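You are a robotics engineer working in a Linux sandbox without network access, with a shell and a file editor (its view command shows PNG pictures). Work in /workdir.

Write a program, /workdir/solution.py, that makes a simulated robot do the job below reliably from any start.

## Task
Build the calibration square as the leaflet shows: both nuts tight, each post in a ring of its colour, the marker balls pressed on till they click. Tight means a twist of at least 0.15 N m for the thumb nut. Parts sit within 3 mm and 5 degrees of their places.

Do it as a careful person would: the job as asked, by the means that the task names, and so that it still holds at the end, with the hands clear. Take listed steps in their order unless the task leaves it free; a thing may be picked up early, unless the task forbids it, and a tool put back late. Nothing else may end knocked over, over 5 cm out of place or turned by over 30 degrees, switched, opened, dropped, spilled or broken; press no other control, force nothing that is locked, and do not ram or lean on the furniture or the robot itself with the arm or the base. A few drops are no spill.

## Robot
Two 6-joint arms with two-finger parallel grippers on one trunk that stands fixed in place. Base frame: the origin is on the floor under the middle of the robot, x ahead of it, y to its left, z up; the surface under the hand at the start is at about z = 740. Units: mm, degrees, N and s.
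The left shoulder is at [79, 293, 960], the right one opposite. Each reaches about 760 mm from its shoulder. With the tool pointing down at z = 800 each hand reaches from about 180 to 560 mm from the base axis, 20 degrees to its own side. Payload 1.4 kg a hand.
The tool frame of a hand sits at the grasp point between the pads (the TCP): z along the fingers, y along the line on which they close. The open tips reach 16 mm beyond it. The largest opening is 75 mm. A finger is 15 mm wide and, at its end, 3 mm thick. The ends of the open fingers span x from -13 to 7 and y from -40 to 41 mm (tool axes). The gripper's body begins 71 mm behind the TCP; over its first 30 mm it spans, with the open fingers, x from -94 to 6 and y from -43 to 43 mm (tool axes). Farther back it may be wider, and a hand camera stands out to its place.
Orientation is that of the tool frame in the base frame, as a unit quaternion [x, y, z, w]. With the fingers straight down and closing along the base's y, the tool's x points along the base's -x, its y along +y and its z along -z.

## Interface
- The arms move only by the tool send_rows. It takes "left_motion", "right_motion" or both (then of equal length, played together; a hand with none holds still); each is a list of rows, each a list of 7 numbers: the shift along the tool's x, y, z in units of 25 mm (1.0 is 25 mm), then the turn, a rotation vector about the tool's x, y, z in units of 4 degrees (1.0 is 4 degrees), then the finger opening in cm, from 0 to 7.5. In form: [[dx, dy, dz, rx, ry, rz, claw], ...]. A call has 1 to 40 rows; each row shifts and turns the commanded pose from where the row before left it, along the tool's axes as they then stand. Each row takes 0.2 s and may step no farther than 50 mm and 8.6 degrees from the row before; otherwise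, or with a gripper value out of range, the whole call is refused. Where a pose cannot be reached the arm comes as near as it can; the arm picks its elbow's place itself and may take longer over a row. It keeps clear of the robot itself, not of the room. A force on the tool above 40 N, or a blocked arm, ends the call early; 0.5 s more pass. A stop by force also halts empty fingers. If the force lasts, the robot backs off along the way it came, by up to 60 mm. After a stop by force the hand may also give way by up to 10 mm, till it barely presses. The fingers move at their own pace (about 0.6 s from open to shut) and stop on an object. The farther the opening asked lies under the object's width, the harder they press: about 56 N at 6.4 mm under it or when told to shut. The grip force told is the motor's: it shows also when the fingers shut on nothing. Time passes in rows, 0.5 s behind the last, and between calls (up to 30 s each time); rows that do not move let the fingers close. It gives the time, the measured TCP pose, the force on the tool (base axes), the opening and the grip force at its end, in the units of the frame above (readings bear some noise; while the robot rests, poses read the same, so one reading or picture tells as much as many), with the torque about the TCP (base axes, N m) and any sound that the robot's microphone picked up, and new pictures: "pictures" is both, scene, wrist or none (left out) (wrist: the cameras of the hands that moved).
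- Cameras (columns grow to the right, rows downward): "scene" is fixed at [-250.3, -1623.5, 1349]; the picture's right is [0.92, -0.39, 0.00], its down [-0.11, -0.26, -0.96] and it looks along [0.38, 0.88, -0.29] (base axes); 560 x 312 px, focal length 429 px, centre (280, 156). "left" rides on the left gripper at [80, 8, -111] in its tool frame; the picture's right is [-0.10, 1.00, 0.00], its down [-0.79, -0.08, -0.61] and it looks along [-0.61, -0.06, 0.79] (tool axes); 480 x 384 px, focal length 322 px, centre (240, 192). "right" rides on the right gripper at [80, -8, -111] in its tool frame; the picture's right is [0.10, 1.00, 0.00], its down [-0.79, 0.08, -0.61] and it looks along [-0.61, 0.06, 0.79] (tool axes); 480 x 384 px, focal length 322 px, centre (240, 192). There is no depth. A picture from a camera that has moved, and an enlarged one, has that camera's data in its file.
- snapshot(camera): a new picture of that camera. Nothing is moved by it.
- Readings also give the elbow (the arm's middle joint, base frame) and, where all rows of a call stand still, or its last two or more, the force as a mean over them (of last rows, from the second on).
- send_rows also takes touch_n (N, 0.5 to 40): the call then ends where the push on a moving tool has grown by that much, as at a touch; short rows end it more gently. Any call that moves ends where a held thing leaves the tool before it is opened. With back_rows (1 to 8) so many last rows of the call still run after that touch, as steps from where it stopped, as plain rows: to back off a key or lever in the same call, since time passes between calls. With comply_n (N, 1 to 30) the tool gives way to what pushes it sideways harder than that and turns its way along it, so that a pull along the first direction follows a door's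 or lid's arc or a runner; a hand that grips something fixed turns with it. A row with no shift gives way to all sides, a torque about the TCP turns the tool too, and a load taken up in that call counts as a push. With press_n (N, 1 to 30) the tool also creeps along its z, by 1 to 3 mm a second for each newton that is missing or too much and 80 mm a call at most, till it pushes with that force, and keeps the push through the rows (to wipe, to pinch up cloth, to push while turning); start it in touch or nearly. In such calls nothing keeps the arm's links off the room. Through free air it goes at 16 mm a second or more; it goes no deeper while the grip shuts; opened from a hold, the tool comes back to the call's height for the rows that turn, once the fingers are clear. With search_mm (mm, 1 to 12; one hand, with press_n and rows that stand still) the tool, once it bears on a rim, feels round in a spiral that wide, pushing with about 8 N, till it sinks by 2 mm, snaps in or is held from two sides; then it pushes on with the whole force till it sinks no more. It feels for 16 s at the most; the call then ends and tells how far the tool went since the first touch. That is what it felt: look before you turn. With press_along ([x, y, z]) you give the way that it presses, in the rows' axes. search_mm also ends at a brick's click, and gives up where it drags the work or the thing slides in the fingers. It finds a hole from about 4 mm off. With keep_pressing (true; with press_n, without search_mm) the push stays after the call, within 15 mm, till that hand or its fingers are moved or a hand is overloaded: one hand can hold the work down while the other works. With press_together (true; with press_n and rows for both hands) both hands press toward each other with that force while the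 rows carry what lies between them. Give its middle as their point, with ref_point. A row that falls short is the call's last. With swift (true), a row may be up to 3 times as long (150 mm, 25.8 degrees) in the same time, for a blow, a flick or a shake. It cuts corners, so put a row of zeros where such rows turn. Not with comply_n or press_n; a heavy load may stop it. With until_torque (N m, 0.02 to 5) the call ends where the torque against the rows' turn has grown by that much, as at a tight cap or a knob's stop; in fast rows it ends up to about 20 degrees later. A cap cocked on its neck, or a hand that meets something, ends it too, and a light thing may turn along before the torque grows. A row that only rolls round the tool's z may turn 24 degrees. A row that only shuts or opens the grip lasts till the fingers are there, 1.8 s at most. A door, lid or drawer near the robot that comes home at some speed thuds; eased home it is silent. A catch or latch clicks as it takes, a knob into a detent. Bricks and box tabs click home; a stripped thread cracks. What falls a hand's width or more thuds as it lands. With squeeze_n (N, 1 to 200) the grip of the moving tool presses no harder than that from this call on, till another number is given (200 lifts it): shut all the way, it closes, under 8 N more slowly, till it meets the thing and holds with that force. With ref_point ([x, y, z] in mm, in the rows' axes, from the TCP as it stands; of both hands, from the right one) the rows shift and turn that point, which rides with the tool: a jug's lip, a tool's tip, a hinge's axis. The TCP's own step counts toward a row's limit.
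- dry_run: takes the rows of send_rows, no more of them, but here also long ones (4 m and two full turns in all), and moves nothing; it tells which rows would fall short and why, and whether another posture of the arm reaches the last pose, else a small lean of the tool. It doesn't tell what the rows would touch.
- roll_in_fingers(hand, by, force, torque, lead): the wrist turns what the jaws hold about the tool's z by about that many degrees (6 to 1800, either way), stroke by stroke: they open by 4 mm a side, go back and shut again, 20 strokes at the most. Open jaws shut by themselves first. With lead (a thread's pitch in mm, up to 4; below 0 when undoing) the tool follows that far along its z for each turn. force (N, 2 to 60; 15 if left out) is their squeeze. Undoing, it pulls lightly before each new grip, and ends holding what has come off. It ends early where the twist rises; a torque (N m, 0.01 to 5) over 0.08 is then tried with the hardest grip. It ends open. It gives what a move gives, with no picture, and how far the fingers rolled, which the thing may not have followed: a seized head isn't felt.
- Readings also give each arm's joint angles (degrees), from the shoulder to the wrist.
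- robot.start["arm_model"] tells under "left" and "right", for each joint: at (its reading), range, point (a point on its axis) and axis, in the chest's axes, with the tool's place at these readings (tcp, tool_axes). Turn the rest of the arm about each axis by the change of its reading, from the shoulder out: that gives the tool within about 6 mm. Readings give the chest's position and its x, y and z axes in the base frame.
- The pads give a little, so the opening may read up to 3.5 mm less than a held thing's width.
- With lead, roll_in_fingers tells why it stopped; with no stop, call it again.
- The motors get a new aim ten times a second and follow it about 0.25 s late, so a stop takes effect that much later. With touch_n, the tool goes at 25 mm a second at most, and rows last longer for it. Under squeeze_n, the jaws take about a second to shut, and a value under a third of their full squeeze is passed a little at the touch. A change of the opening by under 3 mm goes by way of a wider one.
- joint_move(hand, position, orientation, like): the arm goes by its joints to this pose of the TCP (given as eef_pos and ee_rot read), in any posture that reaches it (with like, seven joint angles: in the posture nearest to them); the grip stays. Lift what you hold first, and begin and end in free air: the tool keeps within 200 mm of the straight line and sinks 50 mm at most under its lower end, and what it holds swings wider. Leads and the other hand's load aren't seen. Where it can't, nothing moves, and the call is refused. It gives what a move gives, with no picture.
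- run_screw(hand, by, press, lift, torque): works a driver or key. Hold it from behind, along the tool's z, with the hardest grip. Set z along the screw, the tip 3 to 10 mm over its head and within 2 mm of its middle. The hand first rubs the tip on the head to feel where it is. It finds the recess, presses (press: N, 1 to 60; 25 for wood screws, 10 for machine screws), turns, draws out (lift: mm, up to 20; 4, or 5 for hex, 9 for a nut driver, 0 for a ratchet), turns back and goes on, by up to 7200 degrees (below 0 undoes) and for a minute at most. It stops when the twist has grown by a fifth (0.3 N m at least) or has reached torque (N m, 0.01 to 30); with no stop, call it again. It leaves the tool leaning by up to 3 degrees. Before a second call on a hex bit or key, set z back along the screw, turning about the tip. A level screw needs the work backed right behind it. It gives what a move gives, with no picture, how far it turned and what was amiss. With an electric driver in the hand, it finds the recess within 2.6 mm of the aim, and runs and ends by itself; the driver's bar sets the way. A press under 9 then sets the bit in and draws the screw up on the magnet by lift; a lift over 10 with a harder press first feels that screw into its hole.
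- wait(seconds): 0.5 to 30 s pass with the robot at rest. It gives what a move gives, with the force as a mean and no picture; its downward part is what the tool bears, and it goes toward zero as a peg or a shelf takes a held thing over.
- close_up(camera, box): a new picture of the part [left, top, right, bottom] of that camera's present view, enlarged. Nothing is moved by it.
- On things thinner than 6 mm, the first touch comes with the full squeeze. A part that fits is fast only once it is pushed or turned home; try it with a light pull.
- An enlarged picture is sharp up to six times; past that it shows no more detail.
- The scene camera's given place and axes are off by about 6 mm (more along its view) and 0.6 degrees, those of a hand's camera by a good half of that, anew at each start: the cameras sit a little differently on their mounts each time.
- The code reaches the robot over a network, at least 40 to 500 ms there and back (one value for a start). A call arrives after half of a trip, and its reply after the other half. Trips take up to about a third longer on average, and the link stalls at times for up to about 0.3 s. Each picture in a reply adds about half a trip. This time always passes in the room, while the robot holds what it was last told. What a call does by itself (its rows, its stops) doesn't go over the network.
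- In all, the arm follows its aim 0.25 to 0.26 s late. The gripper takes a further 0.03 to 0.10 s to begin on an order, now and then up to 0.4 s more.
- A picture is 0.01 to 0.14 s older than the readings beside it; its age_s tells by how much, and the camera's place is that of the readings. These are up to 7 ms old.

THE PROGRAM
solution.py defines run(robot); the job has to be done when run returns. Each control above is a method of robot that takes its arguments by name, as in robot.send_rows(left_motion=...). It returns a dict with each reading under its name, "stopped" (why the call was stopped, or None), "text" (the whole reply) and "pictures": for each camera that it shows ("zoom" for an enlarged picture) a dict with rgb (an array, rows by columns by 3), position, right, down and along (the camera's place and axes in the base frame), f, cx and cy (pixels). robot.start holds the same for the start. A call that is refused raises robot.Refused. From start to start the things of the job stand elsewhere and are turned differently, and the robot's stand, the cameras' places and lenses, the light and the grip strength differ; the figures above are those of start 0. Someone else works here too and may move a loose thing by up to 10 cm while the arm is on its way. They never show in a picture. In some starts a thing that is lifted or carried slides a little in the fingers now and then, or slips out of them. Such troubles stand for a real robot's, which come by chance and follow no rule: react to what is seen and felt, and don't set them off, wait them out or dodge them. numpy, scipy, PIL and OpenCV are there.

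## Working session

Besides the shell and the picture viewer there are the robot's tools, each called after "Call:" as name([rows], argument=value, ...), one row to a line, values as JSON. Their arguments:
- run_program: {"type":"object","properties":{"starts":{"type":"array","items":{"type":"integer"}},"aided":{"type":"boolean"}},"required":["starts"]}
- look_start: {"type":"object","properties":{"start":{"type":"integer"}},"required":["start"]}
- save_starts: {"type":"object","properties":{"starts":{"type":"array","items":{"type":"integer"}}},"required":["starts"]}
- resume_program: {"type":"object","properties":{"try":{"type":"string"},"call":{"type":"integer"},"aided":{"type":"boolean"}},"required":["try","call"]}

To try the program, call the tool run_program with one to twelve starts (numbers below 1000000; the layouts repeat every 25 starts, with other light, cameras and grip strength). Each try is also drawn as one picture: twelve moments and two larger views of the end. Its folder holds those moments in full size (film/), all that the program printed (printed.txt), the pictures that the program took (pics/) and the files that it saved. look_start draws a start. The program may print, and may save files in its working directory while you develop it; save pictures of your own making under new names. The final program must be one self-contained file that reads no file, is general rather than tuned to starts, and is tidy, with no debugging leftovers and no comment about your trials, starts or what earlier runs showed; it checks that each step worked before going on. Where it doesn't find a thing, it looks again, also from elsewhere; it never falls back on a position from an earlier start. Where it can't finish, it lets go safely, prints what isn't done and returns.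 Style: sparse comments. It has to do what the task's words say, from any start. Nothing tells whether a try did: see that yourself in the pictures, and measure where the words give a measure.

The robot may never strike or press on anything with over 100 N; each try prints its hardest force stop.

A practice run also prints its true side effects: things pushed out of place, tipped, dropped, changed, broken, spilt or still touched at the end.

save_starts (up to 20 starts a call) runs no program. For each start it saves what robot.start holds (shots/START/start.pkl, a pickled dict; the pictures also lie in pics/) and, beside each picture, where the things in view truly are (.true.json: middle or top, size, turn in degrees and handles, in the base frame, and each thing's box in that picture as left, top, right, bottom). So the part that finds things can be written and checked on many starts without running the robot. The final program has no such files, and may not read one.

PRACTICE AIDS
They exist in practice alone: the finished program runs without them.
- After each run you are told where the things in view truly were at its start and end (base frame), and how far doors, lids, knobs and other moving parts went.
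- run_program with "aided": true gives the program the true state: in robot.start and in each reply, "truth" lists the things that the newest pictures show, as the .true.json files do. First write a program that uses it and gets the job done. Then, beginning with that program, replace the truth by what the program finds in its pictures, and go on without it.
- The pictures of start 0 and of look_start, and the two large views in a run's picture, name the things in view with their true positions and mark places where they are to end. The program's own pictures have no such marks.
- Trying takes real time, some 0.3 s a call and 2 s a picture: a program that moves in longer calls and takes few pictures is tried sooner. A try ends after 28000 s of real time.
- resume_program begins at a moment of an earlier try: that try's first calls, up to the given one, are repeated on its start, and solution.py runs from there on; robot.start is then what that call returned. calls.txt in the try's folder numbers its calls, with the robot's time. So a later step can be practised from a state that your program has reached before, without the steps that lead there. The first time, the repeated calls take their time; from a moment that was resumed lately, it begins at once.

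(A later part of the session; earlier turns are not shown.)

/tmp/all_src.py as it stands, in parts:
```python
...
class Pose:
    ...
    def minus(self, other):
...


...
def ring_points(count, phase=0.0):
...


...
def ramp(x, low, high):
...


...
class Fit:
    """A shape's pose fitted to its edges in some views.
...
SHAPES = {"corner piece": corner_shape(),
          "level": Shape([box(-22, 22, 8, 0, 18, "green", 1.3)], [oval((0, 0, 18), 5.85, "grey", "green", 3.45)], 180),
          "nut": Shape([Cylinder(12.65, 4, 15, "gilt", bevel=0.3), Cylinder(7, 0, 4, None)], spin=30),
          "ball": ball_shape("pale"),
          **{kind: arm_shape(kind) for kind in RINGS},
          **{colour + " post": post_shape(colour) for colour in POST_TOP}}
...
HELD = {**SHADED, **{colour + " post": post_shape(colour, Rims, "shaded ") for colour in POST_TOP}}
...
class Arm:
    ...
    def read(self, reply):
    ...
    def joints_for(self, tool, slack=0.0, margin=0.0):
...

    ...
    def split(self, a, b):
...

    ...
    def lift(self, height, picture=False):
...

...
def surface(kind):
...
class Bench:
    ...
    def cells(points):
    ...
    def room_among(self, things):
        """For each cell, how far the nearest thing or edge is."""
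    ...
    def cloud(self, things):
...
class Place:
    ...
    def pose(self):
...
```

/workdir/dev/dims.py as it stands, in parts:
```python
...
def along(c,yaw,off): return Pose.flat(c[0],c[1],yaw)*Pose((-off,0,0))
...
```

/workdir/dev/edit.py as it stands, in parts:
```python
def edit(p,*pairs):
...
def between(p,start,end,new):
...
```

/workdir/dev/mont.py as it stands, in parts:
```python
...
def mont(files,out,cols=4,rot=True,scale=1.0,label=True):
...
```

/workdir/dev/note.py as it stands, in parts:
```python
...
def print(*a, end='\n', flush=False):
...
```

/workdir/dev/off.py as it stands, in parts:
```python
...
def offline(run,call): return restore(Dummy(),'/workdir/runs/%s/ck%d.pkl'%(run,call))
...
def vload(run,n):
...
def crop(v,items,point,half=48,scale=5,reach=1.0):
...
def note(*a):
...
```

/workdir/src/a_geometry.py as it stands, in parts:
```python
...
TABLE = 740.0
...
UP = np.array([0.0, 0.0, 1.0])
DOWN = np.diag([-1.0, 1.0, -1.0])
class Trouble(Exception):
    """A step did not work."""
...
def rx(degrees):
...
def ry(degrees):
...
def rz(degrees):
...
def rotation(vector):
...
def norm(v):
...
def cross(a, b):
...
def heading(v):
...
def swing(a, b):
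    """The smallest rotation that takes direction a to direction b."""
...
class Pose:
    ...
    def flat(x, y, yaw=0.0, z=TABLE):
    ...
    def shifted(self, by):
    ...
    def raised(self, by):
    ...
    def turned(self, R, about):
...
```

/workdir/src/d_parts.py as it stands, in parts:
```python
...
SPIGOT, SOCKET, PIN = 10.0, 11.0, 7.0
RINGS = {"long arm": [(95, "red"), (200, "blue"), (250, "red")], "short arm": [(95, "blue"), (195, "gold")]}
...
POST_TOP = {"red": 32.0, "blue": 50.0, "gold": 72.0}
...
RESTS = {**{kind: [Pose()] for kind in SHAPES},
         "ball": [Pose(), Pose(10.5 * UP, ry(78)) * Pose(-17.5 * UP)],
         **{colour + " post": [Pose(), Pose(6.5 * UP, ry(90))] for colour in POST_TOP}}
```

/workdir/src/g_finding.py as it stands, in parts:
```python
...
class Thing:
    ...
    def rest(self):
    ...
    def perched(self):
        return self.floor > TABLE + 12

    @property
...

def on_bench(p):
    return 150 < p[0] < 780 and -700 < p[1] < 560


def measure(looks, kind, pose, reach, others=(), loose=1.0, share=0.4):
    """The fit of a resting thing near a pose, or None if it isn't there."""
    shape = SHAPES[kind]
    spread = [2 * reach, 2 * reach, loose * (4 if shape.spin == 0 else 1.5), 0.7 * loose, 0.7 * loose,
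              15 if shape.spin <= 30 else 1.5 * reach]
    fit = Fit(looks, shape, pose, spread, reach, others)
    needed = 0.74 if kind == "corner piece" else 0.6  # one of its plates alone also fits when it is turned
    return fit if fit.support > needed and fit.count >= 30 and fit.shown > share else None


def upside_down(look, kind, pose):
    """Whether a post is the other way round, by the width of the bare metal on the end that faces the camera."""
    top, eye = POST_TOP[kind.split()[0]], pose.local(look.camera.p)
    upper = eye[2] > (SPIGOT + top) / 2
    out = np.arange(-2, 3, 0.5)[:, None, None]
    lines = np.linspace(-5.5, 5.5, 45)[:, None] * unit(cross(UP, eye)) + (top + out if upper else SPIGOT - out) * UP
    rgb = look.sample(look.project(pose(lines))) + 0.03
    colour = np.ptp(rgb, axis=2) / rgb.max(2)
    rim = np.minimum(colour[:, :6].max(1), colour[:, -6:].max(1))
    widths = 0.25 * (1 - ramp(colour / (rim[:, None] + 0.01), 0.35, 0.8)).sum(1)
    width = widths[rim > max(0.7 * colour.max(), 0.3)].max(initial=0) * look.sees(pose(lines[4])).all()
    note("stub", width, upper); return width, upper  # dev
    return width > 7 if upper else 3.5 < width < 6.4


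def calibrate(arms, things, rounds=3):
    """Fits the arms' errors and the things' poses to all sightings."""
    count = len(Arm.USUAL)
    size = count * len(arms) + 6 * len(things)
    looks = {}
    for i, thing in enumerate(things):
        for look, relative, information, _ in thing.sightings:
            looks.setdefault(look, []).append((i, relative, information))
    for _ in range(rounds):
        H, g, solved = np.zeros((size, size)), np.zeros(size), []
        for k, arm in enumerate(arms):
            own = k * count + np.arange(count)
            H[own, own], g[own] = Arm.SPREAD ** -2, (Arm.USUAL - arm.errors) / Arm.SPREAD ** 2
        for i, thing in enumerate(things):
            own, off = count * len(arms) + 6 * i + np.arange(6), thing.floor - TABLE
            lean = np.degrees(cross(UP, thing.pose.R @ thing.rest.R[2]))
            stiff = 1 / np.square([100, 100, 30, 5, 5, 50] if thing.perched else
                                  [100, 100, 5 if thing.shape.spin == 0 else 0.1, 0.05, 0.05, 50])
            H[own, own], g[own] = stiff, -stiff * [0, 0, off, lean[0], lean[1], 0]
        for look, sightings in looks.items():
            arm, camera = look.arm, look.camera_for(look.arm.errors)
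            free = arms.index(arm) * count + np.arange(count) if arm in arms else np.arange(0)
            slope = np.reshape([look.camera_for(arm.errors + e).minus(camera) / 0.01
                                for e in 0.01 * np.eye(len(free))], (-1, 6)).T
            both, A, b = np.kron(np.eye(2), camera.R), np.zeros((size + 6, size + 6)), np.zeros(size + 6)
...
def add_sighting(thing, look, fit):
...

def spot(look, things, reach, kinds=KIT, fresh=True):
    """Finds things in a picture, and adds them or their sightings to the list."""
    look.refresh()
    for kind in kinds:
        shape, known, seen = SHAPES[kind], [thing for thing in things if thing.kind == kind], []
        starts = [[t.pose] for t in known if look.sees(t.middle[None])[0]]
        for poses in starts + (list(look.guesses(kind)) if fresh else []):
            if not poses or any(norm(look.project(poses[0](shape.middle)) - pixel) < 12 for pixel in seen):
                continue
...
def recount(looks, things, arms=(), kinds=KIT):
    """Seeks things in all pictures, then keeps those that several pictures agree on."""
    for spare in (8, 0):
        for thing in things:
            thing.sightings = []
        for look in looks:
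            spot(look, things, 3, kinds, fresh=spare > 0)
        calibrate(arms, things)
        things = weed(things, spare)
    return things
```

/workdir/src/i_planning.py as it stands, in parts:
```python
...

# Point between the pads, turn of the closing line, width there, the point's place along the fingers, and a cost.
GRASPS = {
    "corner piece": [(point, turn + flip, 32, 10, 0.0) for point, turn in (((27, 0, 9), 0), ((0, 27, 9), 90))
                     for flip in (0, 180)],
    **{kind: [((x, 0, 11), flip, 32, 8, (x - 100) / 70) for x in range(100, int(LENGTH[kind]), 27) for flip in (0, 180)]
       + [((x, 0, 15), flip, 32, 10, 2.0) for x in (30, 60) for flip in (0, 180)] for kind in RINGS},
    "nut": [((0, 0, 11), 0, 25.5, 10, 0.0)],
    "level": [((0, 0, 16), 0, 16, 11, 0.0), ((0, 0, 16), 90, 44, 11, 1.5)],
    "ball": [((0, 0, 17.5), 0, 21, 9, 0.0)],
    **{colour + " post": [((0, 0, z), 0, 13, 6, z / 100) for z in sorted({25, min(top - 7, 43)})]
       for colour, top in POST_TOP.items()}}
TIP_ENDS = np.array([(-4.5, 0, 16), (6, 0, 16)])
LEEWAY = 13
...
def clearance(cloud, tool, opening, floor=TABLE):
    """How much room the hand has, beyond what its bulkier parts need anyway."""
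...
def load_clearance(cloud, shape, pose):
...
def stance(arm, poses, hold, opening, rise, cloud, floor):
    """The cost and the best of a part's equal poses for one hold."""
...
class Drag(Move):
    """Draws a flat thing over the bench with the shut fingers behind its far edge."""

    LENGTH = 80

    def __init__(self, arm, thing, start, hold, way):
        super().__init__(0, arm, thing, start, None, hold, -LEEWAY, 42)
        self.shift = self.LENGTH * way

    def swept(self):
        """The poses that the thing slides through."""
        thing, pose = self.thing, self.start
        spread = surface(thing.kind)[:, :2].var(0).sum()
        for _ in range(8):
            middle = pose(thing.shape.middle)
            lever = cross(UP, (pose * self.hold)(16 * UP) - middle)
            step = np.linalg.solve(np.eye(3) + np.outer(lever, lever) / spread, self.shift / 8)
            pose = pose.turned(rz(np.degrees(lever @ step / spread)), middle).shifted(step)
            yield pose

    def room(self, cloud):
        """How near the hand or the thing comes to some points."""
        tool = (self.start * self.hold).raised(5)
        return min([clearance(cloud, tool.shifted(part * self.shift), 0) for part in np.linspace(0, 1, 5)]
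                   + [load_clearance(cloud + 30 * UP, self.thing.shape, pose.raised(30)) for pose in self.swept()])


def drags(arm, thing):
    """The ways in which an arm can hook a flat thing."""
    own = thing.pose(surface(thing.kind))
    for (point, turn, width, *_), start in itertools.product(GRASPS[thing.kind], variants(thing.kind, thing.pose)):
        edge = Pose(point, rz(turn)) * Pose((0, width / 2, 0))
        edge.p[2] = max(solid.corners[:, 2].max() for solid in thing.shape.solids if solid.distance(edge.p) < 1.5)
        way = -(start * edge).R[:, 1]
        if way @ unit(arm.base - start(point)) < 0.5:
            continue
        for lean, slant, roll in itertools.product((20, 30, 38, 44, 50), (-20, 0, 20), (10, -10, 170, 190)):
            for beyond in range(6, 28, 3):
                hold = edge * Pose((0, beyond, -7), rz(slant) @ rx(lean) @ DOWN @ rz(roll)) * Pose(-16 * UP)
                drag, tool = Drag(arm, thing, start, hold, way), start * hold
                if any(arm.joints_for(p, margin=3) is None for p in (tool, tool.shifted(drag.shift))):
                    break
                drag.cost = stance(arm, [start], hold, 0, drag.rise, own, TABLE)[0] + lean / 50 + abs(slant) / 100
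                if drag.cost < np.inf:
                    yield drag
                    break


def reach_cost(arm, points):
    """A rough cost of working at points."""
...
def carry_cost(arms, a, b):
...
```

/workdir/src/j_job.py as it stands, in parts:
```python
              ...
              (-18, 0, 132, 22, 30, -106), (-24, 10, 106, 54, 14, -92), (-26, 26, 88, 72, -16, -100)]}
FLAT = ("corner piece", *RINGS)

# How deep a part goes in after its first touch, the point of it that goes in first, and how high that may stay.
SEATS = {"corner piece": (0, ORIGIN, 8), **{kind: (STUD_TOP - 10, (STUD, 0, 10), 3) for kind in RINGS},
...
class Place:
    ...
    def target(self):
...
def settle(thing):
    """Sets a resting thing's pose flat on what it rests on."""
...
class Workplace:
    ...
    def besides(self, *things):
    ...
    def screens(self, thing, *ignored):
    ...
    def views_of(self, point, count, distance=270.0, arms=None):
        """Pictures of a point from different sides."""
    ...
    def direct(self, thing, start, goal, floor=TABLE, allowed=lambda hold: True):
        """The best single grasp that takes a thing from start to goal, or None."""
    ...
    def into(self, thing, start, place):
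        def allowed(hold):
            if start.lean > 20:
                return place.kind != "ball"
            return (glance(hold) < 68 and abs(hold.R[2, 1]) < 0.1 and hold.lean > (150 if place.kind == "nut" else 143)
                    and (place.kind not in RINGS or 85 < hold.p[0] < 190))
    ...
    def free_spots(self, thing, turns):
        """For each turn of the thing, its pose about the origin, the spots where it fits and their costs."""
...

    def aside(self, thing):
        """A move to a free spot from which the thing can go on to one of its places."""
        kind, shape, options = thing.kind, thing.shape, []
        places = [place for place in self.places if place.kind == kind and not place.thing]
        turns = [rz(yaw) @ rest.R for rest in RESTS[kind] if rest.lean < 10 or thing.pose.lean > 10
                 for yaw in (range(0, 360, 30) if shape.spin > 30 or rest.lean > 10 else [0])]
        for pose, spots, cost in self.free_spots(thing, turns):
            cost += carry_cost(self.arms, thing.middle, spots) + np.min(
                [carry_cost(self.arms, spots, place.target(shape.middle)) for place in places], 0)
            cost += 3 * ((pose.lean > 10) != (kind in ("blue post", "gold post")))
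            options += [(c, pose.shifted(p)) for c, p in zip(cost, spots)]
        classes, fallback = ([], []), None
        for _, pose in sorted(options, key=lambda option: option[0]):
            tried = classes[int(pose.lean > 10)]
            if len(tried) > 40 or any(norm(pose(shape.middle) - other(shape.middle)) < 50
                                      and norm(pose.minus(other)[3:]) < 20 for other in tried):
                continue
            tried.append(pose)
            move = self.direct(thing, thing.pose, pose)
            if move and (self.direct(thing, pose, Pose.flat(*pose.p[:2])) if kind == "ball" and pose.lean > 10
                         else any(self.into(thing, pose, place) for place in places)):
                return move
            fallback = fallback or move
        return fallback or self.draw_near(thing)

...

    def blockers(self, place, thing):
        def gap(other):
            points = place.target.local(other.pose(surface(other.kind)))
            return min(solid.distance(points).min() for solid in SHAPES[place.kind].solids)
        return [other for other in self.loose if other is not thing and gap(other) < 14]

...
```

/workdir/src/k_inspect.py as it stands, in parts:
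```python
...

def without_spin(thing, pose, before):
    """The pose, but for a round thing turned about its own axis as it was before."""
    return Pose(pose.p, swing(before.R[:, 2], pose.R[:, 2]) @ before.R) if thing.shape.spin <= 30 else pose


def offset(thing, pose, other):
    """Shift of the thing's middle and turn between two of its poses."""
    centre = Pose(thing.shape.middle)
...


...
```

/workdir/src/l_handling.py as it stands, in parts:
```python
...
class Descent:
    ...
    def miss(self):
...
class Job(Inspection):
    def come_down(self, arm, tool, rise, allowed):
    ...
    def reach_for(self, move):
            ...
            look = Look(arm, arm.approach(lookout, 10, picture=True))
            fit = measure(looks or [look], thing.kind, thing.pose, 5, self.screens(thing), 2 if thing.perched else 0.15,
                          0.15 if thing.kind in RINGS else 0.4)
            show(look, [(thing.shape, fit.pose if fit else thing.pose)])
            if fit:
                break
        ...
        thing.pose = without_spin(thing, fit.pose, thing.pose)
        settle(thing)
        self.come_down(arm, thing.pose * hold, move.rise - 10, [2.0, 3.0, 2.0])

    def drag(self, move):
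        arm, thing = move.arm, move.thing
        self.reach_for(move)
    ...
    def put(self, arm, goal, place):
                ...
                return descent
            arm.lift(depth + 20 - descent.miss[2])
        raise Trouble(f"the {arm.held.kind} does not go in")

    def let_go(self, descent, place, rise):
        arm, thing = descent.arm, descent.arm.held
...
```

```bash
cd /workdir/runs; grep -v "flat \|^ *post \|again" 049_start18/log.txt | sed -n '9,26p' | cut -c1-150; echo ...;  grep -n "MOVE\|TROUBLE\|REGRIP\|LETFALL\|found" 049_start18/log.txt | sed -n '4,60p' | cut -c1-120
```

```text
 left at [0.6 -0.2 -0.2 -0.5 0.2 -0.1] 0.95 307
[v3][ck41 161s] MOVE short arm left place [605.3 259.1 740.0] [310.7 -140.3 740.0] 0.05 0.0
[v4] seen [0.3 0.0 0.1 0.0 -0.0 -0.0] 0.95 365
 closed 31.9 [-0.4 0.5 1.1]
[ck47 180s] LETFALL short arm [319.3 -33.3 797.6]
 TROUBLE: the held thing left the tool 
 found short arm [419.3 -82.7 740.0] 119.08 0.0 4
[ck60 222s] MOVE short arm right place [419.3 -82.7 740.0] [310.7 -140.3 740.0] 0.17 0.0
[v5] doubt ball [360.5 -50.4 740.0]
[v6] seen [0.1 0.1 0.1 0.0 0.0 -0.1] 0.93 480
 closed 31.7 [0.2 1.2 0.2]
[ck66 245s] grip [0.3 -0.1 -0.0 0.0 0.3 0.0] 0.77 287
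 doubt ball [360.5 -50.4 740.0]
[v7][v8]   hover 0 [0.2 0.2 0.4]
 -0.1,0.2,20.9 -0.2,0.7,19.8  pushed 5 [-0.5 1.4 19.4] [0.2 0.3 2.9]
  pushed 5 [-0.5 1.4 19.4] [0.0 0.7 1.6]
   sunk [0.4 0.2 -0.2] [0.0 0.7 1.6]
 grip [0.0 0.0 -0.0 0.0 0.0 -0.0] 0.77 287
...
13:[ck47 180s] LETFALL short arm [319.3 -33.3 797.6]
14: TROUBLE: the held thing left the tool 
15: found short arm [419.3 -82.7 740.0] 119.08 0.0 4
16:[ck60 222s] MOVE short arm right place [419.3 -82.7 740.0] [310.7 -140.3 740.0] 0.17 0.0
83: TROUBLE: the short arm does not go in 
86:[v25] found ball [329.6 -2.5 746.9] -158.59 78.0 2
87:[ck172 491s] MOVE ball left aside [329.6 -2.5 746.9] [400.0 -40.0 740.0] 2.54 27.0
93:[v28][ck184 531s] MOVE short arm right place [304.7 -420.0 740.0] [310.6 -139.4 740.0] 0.44 0.0
101:[v31][ck203 581s] MOVE long arm left aside [575.9 173.4 740.0] [408.2 304.3 740.0] 2.11 39.0
105:[v33] REGRIP [0.7 -0.2 0.4 0.0 0.4 -0.2] 0.63
110:[v35][ck220 633s] MOVE long arm left place [408.4 302.6 740.0] [310.5 -140.1 740.0] 1.14 30.0
120:[v38] REGRIP [0.9 0.1 1.3 -0.1 1.9 -0.1] 0.74
128:[v40] REGRIP [3.3 -0.0 3.8 0.1 6.1 0.0] 0.64
136:[v42] TROUBLE: cannot see the long arm in the fingers 
139:[v43][ck281 784s] MOVE long arm left place [415.0 302.1 740.0] [312.3 -139.6 740.0] 1.85 30.0
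149:[v46] REGRIP [3.2 -0.0 3.8 0.0 6.1 -0.0] 0.64
157:[v48] TROUBLE: cannot see the long arm in the fingers 
160:[v49][ck341 936s] MOVE long arm left place [412.8 302.1 740.0] [312.3 -139.6 740.0] 2.55 30.0
164:[v51] REGRIP [0.3 -0.1 1.2 0.0 0.8 -0.2] 0.78
175:[v53] REGRIP [0.9 0.1 1.0 -0.0 1.6 -0.1] 0.69
186:[v55][ck387 1050s] MOVE nut right place [386.3 51.8 740.0] [366.9 -136.9 765.5] 0.05 0.0
187:[v56][v57] TROUBLE: the nut is not where it should be 
188: found nut [450.9 45.9 740.0] 7.2 0.0 2
189:[ck400 1096s] MOVE nut left place [450.9 45.9 740.0] [311.9 -88.2 765.5] 0.1 0.0
198:[v60][ck414 1130s] MOVE nut right place [386.6 104.4 740.0] [365.8 -136.9 765.5] 0.11 0.0
202:[v62] REGRIP [0.3 -0.1 2.6 -0.0 -0.1 0.0] 1.0
230:-0.5,0.1,0.4(0.91) [ck661 1796s] MOVE level left place [493.5 352.1 740.0] [309.8 5.0 753.0] 0.05 0.0
239:[v67][ck680 1847s] MOVE level right place [339.5 181.5 740.0] [458.6 -139.9 753.0] 0.68 24.0
248:[v70][ck697 1894s] MOVE blue post right place [650.5 -275.7 747.5] [512.8 -138.9 749.0] 1.17 30.0
251:[ck702 1909s] LETFALL blue post [603.7 -207.6 834.7]
252: TROUBLE: the held thing left the tool 
253: found blue post [645.7 -267.3 758.9] 33.72 0.32 2
254:[ck711 1928s] MOVE gold post right place [646.8 -320.6 747.5] [311.0 54.7 749.0] 1.18 30.0
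257:[ck716 1946s] LETFALL gold post [324.1 48.8 823.5]
258: TROUBLE: the held thing left the tool 
259: found gold post [391.9 28.9 754.0] 102.61 90.0 4
260:[ck730 1999s] MOVE gold post right place [643.1 -365.6 747.5] [312.8 -140.3 749.0] 1.19 30.0
270:[v75][ck750 2058s] MOVE blue post right place [645.7 -267.3 758.9] [309.9 -45.7 749.0] 1.17 30.24
327: TROUBLE: the blue post does not go in 
330:[v86][ck840 2264s] MOVE red post right place [590.3 -192.5 740.0] [406.7 -138.8 749.0] 0.7 12.0
334:[v88] REGRIP [-0.0 -0.1 0.4 0.0 0.1 0.0] 1.0
341:[v90][ck861 2320s] MOVE blue post right place [598.3 -362.1 747.5] [312.0 -44.3 749.0] 0.8 12.0
351:[v93][ck879 2372s] MOVE gold post left place [391.9 28.9 754.0] [310.0 55.6 749.0] 1.98 48.0
352:[v94][v95] TROUBLE: the gold post is not where it should be 
353: found gold post [392.9 31.6 747.5] 170.01 73.65 2
354:[ck892 2420s] MOVE gold post left place [392.9 31.6 747.5] [310.0 55.6 749.0] 1.68 28.75
358:[v97] REGRIP [-0.2 -0.7 0.7 -0.1 19.3 -0.1] 0.75
365:[v99][ck913 2482s] MOVE blue post right place [402.4 -318.7 740.0] [510.8 -139.1 749.0] 0.31 0.0
374:[v102][ck929 2524s] MOVE red post right place [333.5 -308.0 740.0] [564.5 -137.8 749.0] 0.54 0.0
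390:[v106][ck959 2598s] MOVE ball left place [508.0 7.1 740.0] [315.2 56.6 821.0] 0.42 12.0
394:[v108] REGRIP [-0.2 -0.3 0.3 -0.0 0.2 -0.0] 0.87
402:[v110][ck978 2656s] MOVE ball right place [496.0 -88.3 740.0] [405.7 -139.4 781.0] 0.06 0.0
412:[v113][ck993 2698s] MOVE ball right place [398.6 -40.4 740.0] [312.5 -45.3 799.0] 0.02 0.0
423:[v116][ck1008 2734s] MOVE ball right place [404.5 -247.0 740.0] [312.2 -139.9 821.0] 0.02 0.0
433:[v119][ck1022 2767s] MOVE ball right place [355.1 -224.9 740.0] [512.7 -137.9 799.0] 0.09 0.0
443:[v122][ck1038 2807s] MOVE ball right aside [741.6 -241.9 740.0] [420.0 -240.0 740.0] 3.58 51.0
451:[v125][ck1054 2855s] MOVE ball right place [419.2 -240.1 740.0] [564.3 -138.5 781.0] 0.39 12.0
```

```bash
cd /workdir/runs; sed -n '110,137p' 049_start18/log.txt | cut -c1-150; echo ...; sed -n '270,290p' 049_start18/log.txt | cut -c1-150; echo ...; grep -n -B6 -A3 "no free way" 049_start40/log.txt | cut -c1-150
```

```text
[v35][ck220 633s] MOVE long arm left place [408.4 302.6 740.0] [310.5 -140.1 740.0] 1.14 30.0
[v36] seen [0.3 1.3 -0.2 -0.0 -0.0 0.2] 0.87 495
 closed 32.0 [0.6 -0.4 0.2]
[ck225 647s] grip [-0.1 -0.1 0.6 0.0 0.1 -0.3] 0.66 383
 flat corner piece [1.0 -0.5 -0.1 -0.0 0.0 0.3] 0.92 166
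[v37]   hover 1 [0.3 0.3 -2.5]
 -0.4,0.4,21.1  pushed 5 [-2.0 1.7 10.7] [-2.8 3.2 -2.3]
 -0.5,0.6,7.9 wiggled [-0.1 1.6 6.9]
 -0.3,0.4,5.8   sunk [-0.1 -0.3 0.1] [-4.3 3.9 0.0]
 grip [0.8 0.1 1.3 -0.0 1.8 -0.1] 0.76 446
[v38] REGRIP [0.9 0.1 1.3 -0.1 1.9 -0.1] 0.74
 grip [-0.0 0.0 0.1 0.0 0.0 -0.0] 0.67 392
 flat corner piece [0.6 -0.2 -0.1 -0.0 0.0 0.3] 0.94 167
[v39]   hover 2 [-0.5 0.3 -0.4]
 0.3,-0.6,22.8  pushed 5 [-0.1 0.4 18.2] [-2.5 3.0 -0.3]
 1.3,-0.2,17.9  pushed 5 [0.9 -0.0 17.7] [1.9 -3.3 1.0]
   sunk [0.2 -0.5 -0.4] [1.9 -3.3 1.0]
 grip [0.0 0.0 0.0 0.0 0.0 0.0] 0.0 0
[v40] REGRIP [3.3 -0.0 3.8 0.1 6.1 0.0] 0.64
 grip [0.1 -0.0 0.0 0.0 0.0 -0.0] 0.61 369
 flat corner piece [0.1 1.3 0.2 -0.0 -0.0 -0.3] 0.89 141
[v41]   hover 2 [-0.4 -0.1 -1.0]
 0.2,-1.1,22.4  pushed 5 [-1.7 0.4 17.1] [0.2 -1.4 -0.4]
 -1.2,-0.3,16.1  pushed 5 [-1.8 -0.1 14.1] [-2.1 1.9 0.2]
 -0.9,-0.4,13.9   sunk [0.4 -0.6 0.1] [-4.8 5.0 0.9]
 grip [0.0 0.0 0.0 0.0 0.0 0.0] 0.0 0
[v42] TROUBLE: cannot see the long arm in the fingers 
   hover 0 [0.7 0.2 2.7]
...
[v75][ck750 2058s] MOVE blue post right place [645.7 -267.3 758.9] [309.9 -45.7 749.0] 1.17 30.24
[v76] seen [-6.7 0.9 3.3 -0.1 0.2 -0.0] 0.94 95
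 closed 11.9 [1.5 0.0 0.9]
[ck755 2074s] grip [0.9 -0.1 0.5 0.0 0.1 -0.0] 0.72 18
 flat short arm [0.7 0.9 -0.6 -0.1 -0.0 -0.8] 0.87 290
[v77]   hover 1 [0.2 0.4 0.1]
 3.0,3.4,14.0  pushed 8 [1.8 2.8 13.0] [0.3 0.0 6.0]
  pushed 8 [1.6 2.9 12.9] [0.8 0.0 7.7]
   sunk [0.4 -0.4 0.1] [0.8 0.0 7.7]
 grip [0.1 -0.1 0.1 0.0 -0.1 -0.0] 0.69 18
 flat short arm [0.1 -0.1 -0.7 -0.1 -0.0 -0.1] 0.87 291
[v78]   hover 2 [-0.1 -0.6 0.0]
 3.3,3.3,13.9  pushed 8 [2.1 2.8 13.0] [0.0 -0.6 6.5]
  pushed 8 [2.2 2.4 12.9] [0.5 -1.1 7.9]
   sunk [0.5 -0.4 -0.1] [0.5 -1.1 7.9]
 grip [0.0 -0.1 0.0 0.0 -0.1 -0.0] 0.73 19
 flat short arm [-0.2 0.1 -0.6 -0.1 -0.0 0.0] 0.87 289
[v79]   hover 2 [0.3 -0.0 -0.2]
 3.1,3.1,13.7  pushed 8 [1.9 2.5 13.1] [1.4 -0.2 6.9]
  pushed 8 [1.9 2.4 12.9] [0.3 -0.1 7.7]
   sunk [0.6 -0.5 0.1] [0.3 -0.1 7.7]
...
132-[v37][ck470 1175s] MOVE gold post right place [530.8 -443.4 747.5] [287.5 39.7 749.0] 0.4 0.0
133-[v38] seen [1.1 -0.2 0.0 0.0 -0.0 0.0] 0.92 110
134-   again [0.6 2.0 -3.7]
135- closed 11.5 [0.2 -0.2 -0.0]
136-[ck477 1199s] LETFALL gold post [535.8 -404.2 887.4]
137- TROUBLE: the held thing left the tool 
138: TROUBLE: no free way 
139- found gold post [532.3 -444.2 747.5] 14.79 0.0 4
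140-[ck489 1224s] MOVE gold post right place [532.3 -444.2 747.5] [287.5 39.7 749.0] 0.4 0.0
141-[v39] seen [-0.8 0.5 0.0 -0.0 -0.0 0.0] 0.89 106
```

```bash
cd /workdir/dev; cat > t7.py <<'E'
exec(open('off.py').read())
for run,ns in (('048_start67',(22,23)),('049_start67',(25,26,27,28,29))):
  for n in ns:
    v,items=vload(run,n);k,p=items[0]
    f=Fit([v],SHAPES[k],p,[10,10,.22,.1,.1,7.5],5)
    f2=Fit([v],SHAPES[k],p,[10,10,1.5,.7,.7,7.5],5)
    print(run,n,k,round(f.support,2),f.count,round(f.shown,2),f.pose.minus(p),round(f2.support,2),f2.pose.minus(p))
E
python t7.py; cd ..; R=runs/049_start18; python dev/mont.py 3 0.62 $R/v036.jpg $R/v037.jpg $R/v040.jpg $R/v042.jpg $R/v076.jpg $R/v077.jpg
```

```text
048_start67 22 long arm 0.59 379 1.0 [-0.65  0.31 -0.02 -0.01 -0.01  0.08] 0.59 [-0.6   0.28 -0.08  0.03 -0.14  0.09]
048_start67 23 long arm 0.56 357 1.0 [-0.74  0.47 -0.04 -0.01 -0.01  0.12] 0.56 [-0.7   0.41 -0.11 -0.   -0.08  0.12]
049_start67 25 long arm 0.55 350 1.0 [-0.61 -0.02 -0.02 -0.03 -0.01  0.05] 0.55 [-0.59 -0.14 -0.16 -0.13  0.05  0.04]
049_start67 26 long arm 0.53 335 1.0 [-0.6   0.2   0.02 -0.02 -0.01  0.05] 0.53 [-0.66  0.29  0.07 -0.05  0.02  0.06]
049_start67 27 long arm 0.57 365 1.0 [-1.    0.44  0.    0.01  0.01  0.04] 0.57 [-1.02  0.5   0.07  0.06 -0.01  0.04]
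049_start67 28 long arm 0.55 353 1.0 [-0.76  0.16 -0.03 -0.01 -0.01  0.01] 0.55 [-0.72  0.14 -0.08  0.01 -0.12  0.01]
049_start67 29 long arm 0.53 338 1.0 [-0.99  0.06  0.02  0.01  0.01  0.02] 0.53 [-1.02  0.13  0.11  0.06  0.01  0.02]
```

View /workdir/pics/m0.png

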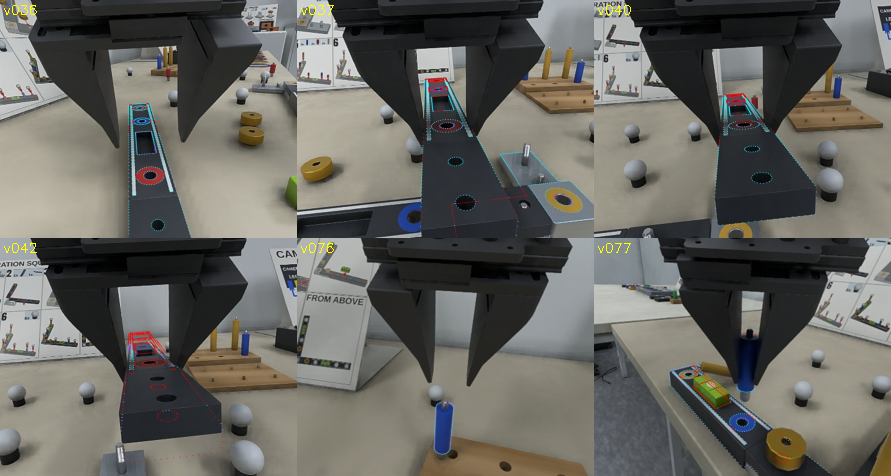

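```bash
cd /workdir/dev; python - <<'E'
exec(open('off.py').read())
out=[]
for run,n in (('049_start18',76),('049_start18',77),('049_start18',80),('049_start37',47),('049_start37',49),('049_start37',52)):
    v,items=vload(run,n);k,p=items[0]
    out.append(crop(v,[(HELD[k] if n!=76 else SHAPES[k],p)],p(SHAPES[k].middle),half=90,scale=2))
mont(out,'/workdir/pics/m0.png',3,rot=False,scale=0.9)
E
grep -n -A14 "found gold post" ../runs/049_start37/log.txt | grep -v "flat " | cut -c1-140 | head -60
```

```text
121: found gold post [340.3 -140.6 746.5] -155.79 90.0 2
122-[ck479 1260s] MOVE gold post right place [578.6 -352.3 747.5] [505.8 -24.0 749.0] 0.83 24.0
123-[v29] seen [-0.8 0.5 0.4 0.0 0.0 0.0] 0.98 113
124- closed 11.7 [0.8 0.6 0.6]
125-[ck484 1276s] grip [-0.3 0.0 -0.0 -0.0 -0.3 0.0] 0.88 22
127-[v30]   hover 2 [0.2 -0.6 -0.3]
128- -0.4,-0.3,7.2 -0.2,0.1,1.2 -0.2,0.1,1.0   sunk [0.2 -0.1 0.3] [-0.7 -1.2 4.8]
130- sits gold post [0.4 -0.1 1.3 -0.5 0.5 0.0] 0.98 79
131-[v31][ck495 1302s] MOVE blue post right place [534.0 -346.1 747.5] [312.3 -219.3 749.0] 0.36 0.0
132-[v32] seen [0.1 0.4 0.1 -0.0 -0.0 0.0] 1.0 106
133- closed 11.6 [0.4 0.4 1.2]
134-[ck500 1318s] grip [0.1 -0.0 0.2 -0.0 -0.3 -0.0] 1.0 17
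--
172: found gold post [404.3 -11.4 754.0] 171.2 90.0 2
173-[ck581 1534s] MOVE gold post left place [404.3 -11.4 754.0] [311.3 -18.7 749.0] 2.4 42.0
174-[v46][v47] TROUBLE: the gold post is not where it should be 
175: found gold post [401.4 -10.7 754.0] -170.42 90.0 2
176-[ck594 1582s] MOVE gold post left place [401.4 -10.7 754.0] [311.3 -18.7 749.0] 3.11 42.0
177-[v48] seen [-0.9 -0.1 -0.0 -0.0 -0.0 -2.3] 0.67 77
178- closed 11.4 [0.5 -0.1 -0.0]
179-[ck600 1603s] grip [0.3 0.3 0.2 0.1 -0.3 0.1] 0.21 7
180-[v49] REGRIP [2.5 0.1 -3.6 0.0 -14.4 0.0] 0.79
181- grip [-0.0 -0.0 0.0 0.0 -0.0 0.0] 0.89 24
183-[v50]   hover 3 [-0.1 0.2 -0.1]
184- -0.3,0.1,8.5 -0.2,-0.0,4.3 -0.5,-0.3,5.1  pushed 8 [0.1 0.9 2.4] [-2.9 0.0 11.0]
185- -0.7,-0.3,6.4  pushed 8 [0.6 1.0 2.2] [-1.5 -0.3 10.4]
186- -0.8,-0.9,5.2   sunk [-1.1 0.1 -0.4] [-1.9 4.4 7.7]
187- grip [-0.0 -0.0 0.0 0.0 -0.0 0.0] 0.85 23
189-[v51]   hover 1 [0.1 -0.5 -0.8]
```

View /workdir/pics/m0.png

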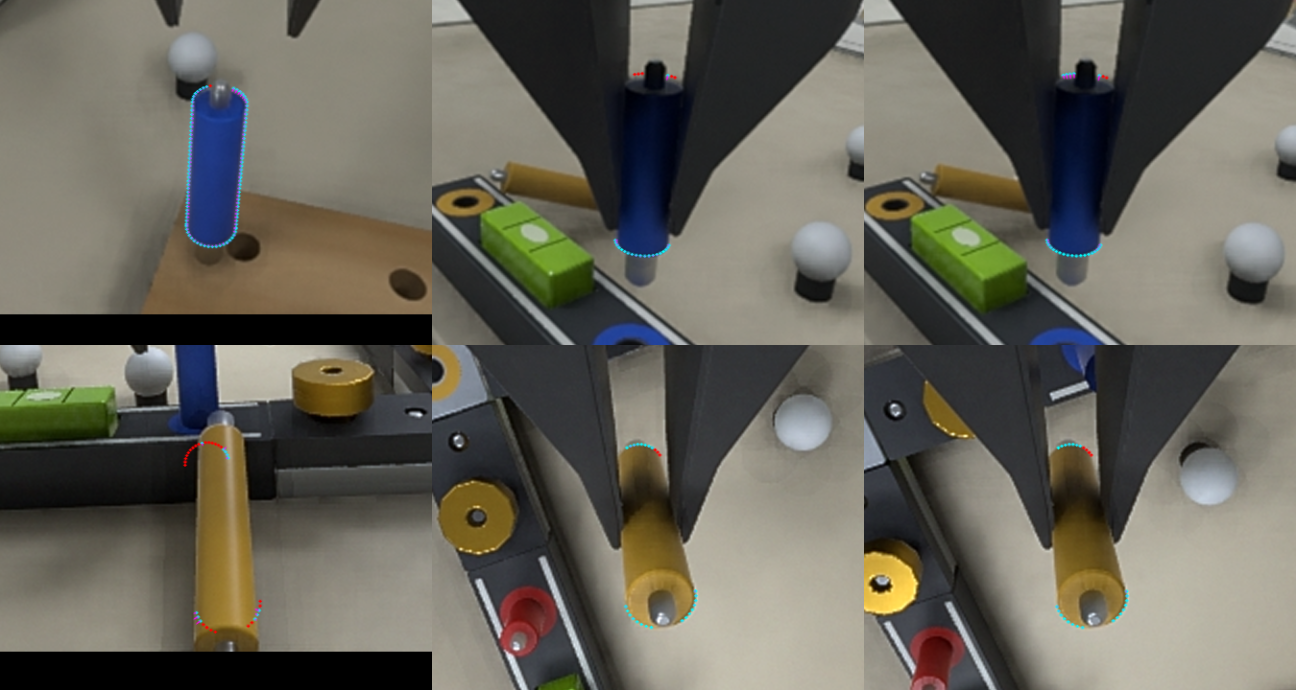

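```bash
cd /workdir/dev; python - <<'E'
from edit import *
edit('src/d_parts.py',
('''         "ball": [Pose(), Pose(10.5''','''         "level": [Pose(), Pose((0, 0, 8), rx(90)), Pose((0, 0, 8), rx(-90)), Pose(18 * UP, rx(180))],
         "ball": [Pose(), Pose(10.5'''))
edit('src/g_finding.py',
('''        return self.floor > TABLE + 12
''','''        return self.floor > TABLE + 12 or "post" in self.kind and 5 < abs(self.pose.lean - 90) < 60
'''),
('''    needed = 0.74 if kind == "corner piece" else 0.6  # one of its plates alone also fits when it is turned
''','''    needed = needed or (0.74 if kind == "corner piece" else 0.6)  # one of its plates alone fits when it is turned
'''),
('loose=1.0, share=0.4):','loose=1.0, share=0.4, needed=None):'),
('''    note("stub", width, upper); return width, upper  # dev
    return width > 7 if upper else 3.5 < width < 6.4
''','''    note("stub", width, upper)
    return width > 7.2 if upper else 3.5 < width < 6.6


def end_for_end(kind, pose):
    return pose * Pose((SPIGOT + POST_TOP[kind.split()[0]]) * UP, ry(180))
'''),
('def calibrate(arms, things, rounds=3):','def calibrate(arms, things, rounds=3, resting=True):'),
('[100, 100, 30, 5, 5, 50] if thing.perched else','[100, 100, 30, 15, 15, 50] if thing.perched or not resting else'),
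('''def spot(look, things, reach''','''def triangulate(thing, looks, others):
    """Fits a thing that may lie at any height and slope."""
    for reach in (9, 5, 3):
        for look in looks:
            fit = Fit([look], thing.shape, thing.pose, [6, 6, 6, 12, 12, 12], reach, others)
            if fit.support > 0.6 and fit.count >= 20:
                add_sighting(thing, look, fit)
        if len(thing.sightings) > 1:
            before = thing.pose
            calibrate((), [thing], resting=False)
            thing.pose = without_spin(thing, thing.pose, before)
        note("triangulated", len(thing.sightings), thing.middle, thing.pose.lean)
        thing.sightings = []


def spot(look, things, reach'''),
('''def on_bench(p):''','''def without_spin(thing, pose, before):
    """The pose, but for a round thing turned about its own axis as it was before."""
    return Pose(pose.p, swing(before.R[:, 2], pose.R[:, 2]) @ before.R) if thing.shape.spin <= 30 else pose


def on_bench(p):'''))
between('src/k_inspect.py','def without_spin','def offset','')
edit('src/i_planning.py',
('''    "level": [((0, 0, 16), 0, 16, 11, 0.0), ((0, 0, 16), 90, 44, 11, 1.5)],''',
'''    "level": [((0, 0, 16), 0, 16, 11, 0.0), ((0, 0, 16), 90, 44, 11, 1.5)]
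             + [((0, 0, 9), turn, 44, 10, 2.0) for turn in (90, 270)],'''),
('''for z in sorted({25, min(top - 7, 43)})]
''','''for z in sorted({25, min(top - 7, 43)})]
       + [((0, 0, z), 0, 13, 6, 1.5) for z in (17, 34, 54, 65) if z < top - 5]
'''),
('''    """Draws a flat thing over the bench with the shut fingers behind its far edge."""

    LENGTH = 80

    def __init__(self, arm, thing, start, hold, way):
        super().__init__(0, arm, thing, start, None, hold, -LEEWAY, 42)
        self.shift = self.LENGTH * way
''','''    """Draws a thing over the bench with the shut fingers behind it."""

    def __init__(self, arm, thing, start, hold, shift):
        super().__init__(0, arm, thing, start, None, hold, -LEEWAY, 42)
        self.shift, tool = shift, start * hold
        self.reached = all(arm.joints_for(pose, margin=3) is not None for pose in (tool, tool.shifted(shift)))
        self.cost = stance(arm, [start], hold, 0, self.rise, start(surface(thing.kind)), TABLE)[0]
'''),
('''        """How near the hand or the thing comes to some points."""
        tool = (self.start * self.hold).raised(5)
        return min([clearance(cloud, tool.shifted(part * self.shift), 0) for part in np.linspace(0, 1, 5)]
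                   + [load_clearance(cloud + 30 * UP, self.thing.shape, pose.raised(30)) for pose in self.swept()])
''','''        """How near the hand or the thing comes to some points. It may slide along what it touches."""
        tool = (self.start * self.hold).raised(5 if self.thing.kind in FLAT else 1)
        gaps = [load_clearance(cloud + 30 * UP, self.thing.shape, pose.raised(30)) for pose in (self.start, *self.swept())]
        return min([clearance(cloud, tool.shifted(part * self.shift), 0) for part in np.linspace(0, 1, 7)]
                   + [min(gaps) + max(3.5 - gaps[0], 0)])
'''),
('''    own = thing.pose(surface(thing.kind))
    for (point, turn, width''','''    for (point, turn, width'''),
('''                drag, tool = Drag(arm, thing, start, hold, way), start * hold
                if any(arm.joints_for(p, margin=3) is None for p in (tool, tool.shifted(drag.shift))):
                    break
                drag.cost = stance(arm, [start], hold, 0, drag.rise, own, TABLE)[0] + lean / 50 + abs(slant) / 100
                if drag.cost < np.inf:
                    yield drag
                    break
''','''                drag = Drag(arm, thing, start, hold, 80 * way)
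                drag.cost += lean / 50 + abs(slant) / 100
                if not drag.reached or drag.cost < np.inf:
                    yield from [drag] * drag.reached
                    break


def nudges(arm, thing):
    """The ways in which an arm can push a small thing along."""
    own, outward = thing.pose(surface(thing.kind)), rz(heading(thing.middle - arm.base))
    points = [point for point, *_ in GRASPS[thing.kind]] if "post" in thing.kind else [thing.shape.middle]
    for point, way in itertools.product(thing.pose(points), ring_points(12)):
        behind = own[np.abs((own - point) @ cross(UP, way)) < 7]
        behind = behind[np.argmin(behind @ way)]
        tip = np.r_[(point + way * (way @ (behind - point)))[:2], max(behind[2] - 3, TABLE + 3)]
        for lean, roll in itertools.product((0, 20, 35, 45, 52), (0, -50, 50, -100, 100)):
            for beyond in (8, 13, 19):
                tool = Pose(tip - beyond * way, outward @ ry(-lean) @ DOWN @ rz(roll)) * Pose(-16 * UP)
                drag = Drag(arm, thing, thing.pose, thing.pose.inverse * tool, (beyond + 45) * way)
                drag.cost += lean / 50 + norm(cross(point - thing.middle, way)) / 40
                if not drag.reached or drag.cost < np.inf:
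                    yield from [drag] * drag.reached
                    break
'''),
('''# Point between the pads''','''FLAT = ("corner piece", *RINGS)

# Point between the pads'''))
edit('src/j_job.py',
('''FLAT = ("corner piece", *RINGS)
''',''),
('''                    thing.sightings = []
                    settle(thing)
                    note("found", kind''','''                    thing.sightings = []
                    if thing.perched or kind != "ball" and thing.shape.spin == 0 and thing.pose.lean > 20:
                        nearest = min(self.arms, key=lambda arm: norm(thing.middle - arm.base))
                        triangulate(thing, list(self.views_of(thing.middle, 3, 200, [nearest])),
                                    self.screens(thing, *ignored))
                    settle(thing)
                    note("found", kind'''),
('''                return place.kind != "ball"
''','''                return "post" in place.kind
'''))
between('src/j_job.py','    def aside(self, thing):','    def blockers','''    def onward(self, thing, pose):
        """The cost of going on from a pose: to a place, or for a lying ball or level, to standing."""
        if pose.lean > 10 and "post" not in thing.kind:
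            moves = [self.direct(thing, pose, Pose.flat(*pose.p[:2], yaw)) for yaw in (pose.yaw, pose.yaw + 90)]
            return min([9] + [move.cost + 1 for move in moves if move])
        moves = [self.into(thing, pose, place) for place in self.places if place.kind == thing.kind and not place.thing]
        return min([9] + [move.cost for move in moves if move])

    def aside(self, thing):
        """A move to a free spot from which the thing can go on to one of its places."""
        kind, shape, options = thing.kind, thing.shape, []
        places = [place for place in self.places if place.kind == kind and not place.thing]
        turns = [rz(yaw) @ rest.R for rest in RESTS[kind] if rest.lean < (100 if thing.pose.lean > 10 else 10)
                 for yaw in (range(0, 360, 30) if shape.spin > 30 or rest.lean > 10 else [0])]
        for pose, spots, cost in self.free_spots(thing, turns):
            cost += carry_cost(self.arms, thing.middle, spots) + np.min(
                [carry_cost(self.arms, spots, place.target(shape.middle)) for place in places], 0)
            cost += 3 * ((pose.lean > 10) != (kind in ("blue post", "gold post")))
            options += [(c, pose.shifted(p)) for c, p in zip(cost, spots)]
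        classes, found = ([], []), []
        for cost, pose in sorted(options, key=lambda option: option[0]):
            tried = classes[int(pose.lean > 10)]
            if len(tried) > 40 or any(norm(pose(shape.middle) - other(shape.middle)) < 50
                                      and norm(pose.minus(other)[3:]) < 20 for other in tried):
                continue
            tried.append(pose)
            move = self.direct(thing, thing.pose, pose)
            if move:
                onward = self.onward(thing, pose)
                found.append((cost + move.cost + 2 * onward, onward, move))
                if onward < 0.7 or sum(option[1] < 9 for option in found) > 7:
                    break
        move = min(found, key=lambda option: option[0])[2] if found else None
        if move is None or kind in RINGS and move.cost > 3:
            move = self.draw_near(thing) or move
        if move is None:
            raise Trouble(f"cannot get hold of the {kind}")
        return move

    def draw_near(self, thing):
        """A drag that brings a thing within reach or into the open, or a move that clears the way for it."""
        loose = [other for other in self.loose if other is not thing]
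        fixed, options = self.bench.cloud(self.besides(thing, *loose)), []
        ways = [drag for arm in self.arms for drag in (drags if thing.kind in FLAT else nudges)(arm, thing)]
        if thing.kind not in FLAT:
            room = self.bench.room_among(self.besides(thing))
            for drag in ways:
                end = thing.middle + drag.shift
                drag.cost += 3 * reach_cost(drag.arm, end) + 3 * ramp(-room[self.bench.cells(end)], -50, 0)
        for drag in sorted(ways, key=lambda way: way.cost):
            if drag.cost < min([np.inf] + [option[0] for option in options]) and drag.room(fixed) > 2:
                blocking = [other for other in loose if drag.room(other.pose(surface(other.kind))) < 3]
                options.append((drag.cost + sum(1 + 9 * (other.kind in FLAT) for other in blocking), drag, blocking))
        _, drag, blocking = min(options, key=lambda option: option[0], default=(0, None, []))
        small = [other for other in blocking if other.kind not in FLAT]
        return self.aside(small[0]) if small and thing.kind in FLAT else drag

''')
edit('src/l_handling.py',
('''            fit = measure(looks or [look], thing.kind, thing.pose, 5, self.screens(thing), 2 if thing.perched else 0.15,
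                          0.15 if thing.kind in RINGS else 0.4)
''','''            fits = [measure([view], thing.kind, thing.pose, 5, self.screens(thing), 0.15,
                            *((0.15, 0.5) if thing.kind in RINGS else ())) for view in looks or [look]]
            fit = max(filter(None, fits), key=lambda fit: fit.support * fit.shown, default=None)
'''),
('''        settle(thing)
        self.come_down(arm, thing.pose * hold''','''        settle(thing)
        if "post" in thing.kind and thing.pose.lean > 20 and upside_down(look, thing.kind, thing.pose):
            thing.pose = end_for_end(thing.kind, thing.pose)
            raise Trouble(f"the {thing.kind} lies the other way round")
        self.come_down(arm, thing.pose * hold'''),
('''            arm.lift(depth + 20 - descent.miss[2])
''','''            arm.lift(depth + 20 - descent.miss[2])
            if trial and any(thing.doubtful for thing in self.things):
                break
'''))
E
grep -n "def ring_points" -A4 ../src/*.py; grep -n "def lean" -B1 -A3 ../src/a_geometry.py; grep -n "def yaw" -A3 ../src/a_geometry.py; cat > t8.py <<'E'
exec(open('off.py').read())
import glob,re,time
def last(run): return max(int(re.findall(r'ck(\d+)',f)[0]) for f in glob.glob('/workdir/runs/%s/ck*.pkl'%run))
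def tell(job,t):
    t0=time.time()
    try: m=job.aside(t)
    except Trouble as e: print(e,'%.0fs'%(time.time()-t0));return
    a=m.start*m.hold
    print(type(m).__name__,m.thing.kind,m.arm.side,a(16*UP).round(),'lean',round(180-a.lean),'q',m.arm.joints_for(a).round(),'->',m.shift if isinstance(m,Drag) else (m.goal.p.round(),round(m.goal.lean)),round(m.cost,2),'%.0fs'%(time.time()-t0))
    return m
if __name__=='__main__':
  for run,mid,yaw,lean in (('049_start35',(338,-92,758),None,72),('049_start39',(332,72,758),None,70)):
    job,_,_=offline(run,last(run));t=[t for t in job.loose if t.kind=='gold post' and t.pose.lean>20][0]
    print(t.middle,t.pose.lean,t.pose.R[:,2],job.places[0].pose.p,job.places[0].pose.yaw)
    if run[-2:]=='39':
        t.pose=t.pose.turned(rotation(t.pose.R[:,1]*-18),t.middle);t.pose=t.pose.shifted(np.array([326,75,758])-t.middle);print(t.pose.R[:,2],t.pose.p)
    tell(job,t)
    if run[-2:]=='35': t=[t for t in job.loose if t.kind=='blue post'][0];print(t.middle);tell(job,t)
E
python t8.py
```

```text
../src/b_shapes.py:5:def ring_points(count, phase=0.0):
../src/b_shapes.py-6-    a = np.radians(phase) + np.arange(count) * 2 * np.pi / count
../src/b_shapes.py-7-    return np.c_[np.cos(a), np.sin(a), np.zeros(count)]
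../src/b_shapes.py-8-
../src/b_shapes.py-9-
118-    @property
119:    def lean(self):
120-        return angle_between(self.R[:, 2], UP)
121-
122-    @property
115:    def yaw(self):
116-        return heading(self.R[:, 0])
117-
118-    @property
[328.62 -87.54 761.24] 72.24362625514104 [-0.69  0.65  0.3 ] [297.97 -61.9  740.  ] -82.4769925901724
Drag gold post right [290. -64. 768.] lean 0 q [ 51.  33. 108.  36.   1. -38.] -> [ 45.9 -26.5   0. ] 0.85 16s
[ 667.65 -225.48  746.5 ]
Drag blue post right [ 685. -213.  743.] lean 35 q [ 9. 73. 44. 26.  2.  1.] -> [-29.   -50.23   0.  ] 5.58 35s
[326.68  78.84 750.38] 90.00000000007135 [ 0.76 -0.65 -0.  ] [292.37  79.35 740.  ] -45.792515277360934
[ 0.72 -0.62  0.31] [297.57  99.56 745.79]
Drag gold post left [366.  53. 766.] lean 0 q [-43.  44.  89.  48.   1.  47.] -> [-45.9  26.5   0. ] 2.68 65s
```

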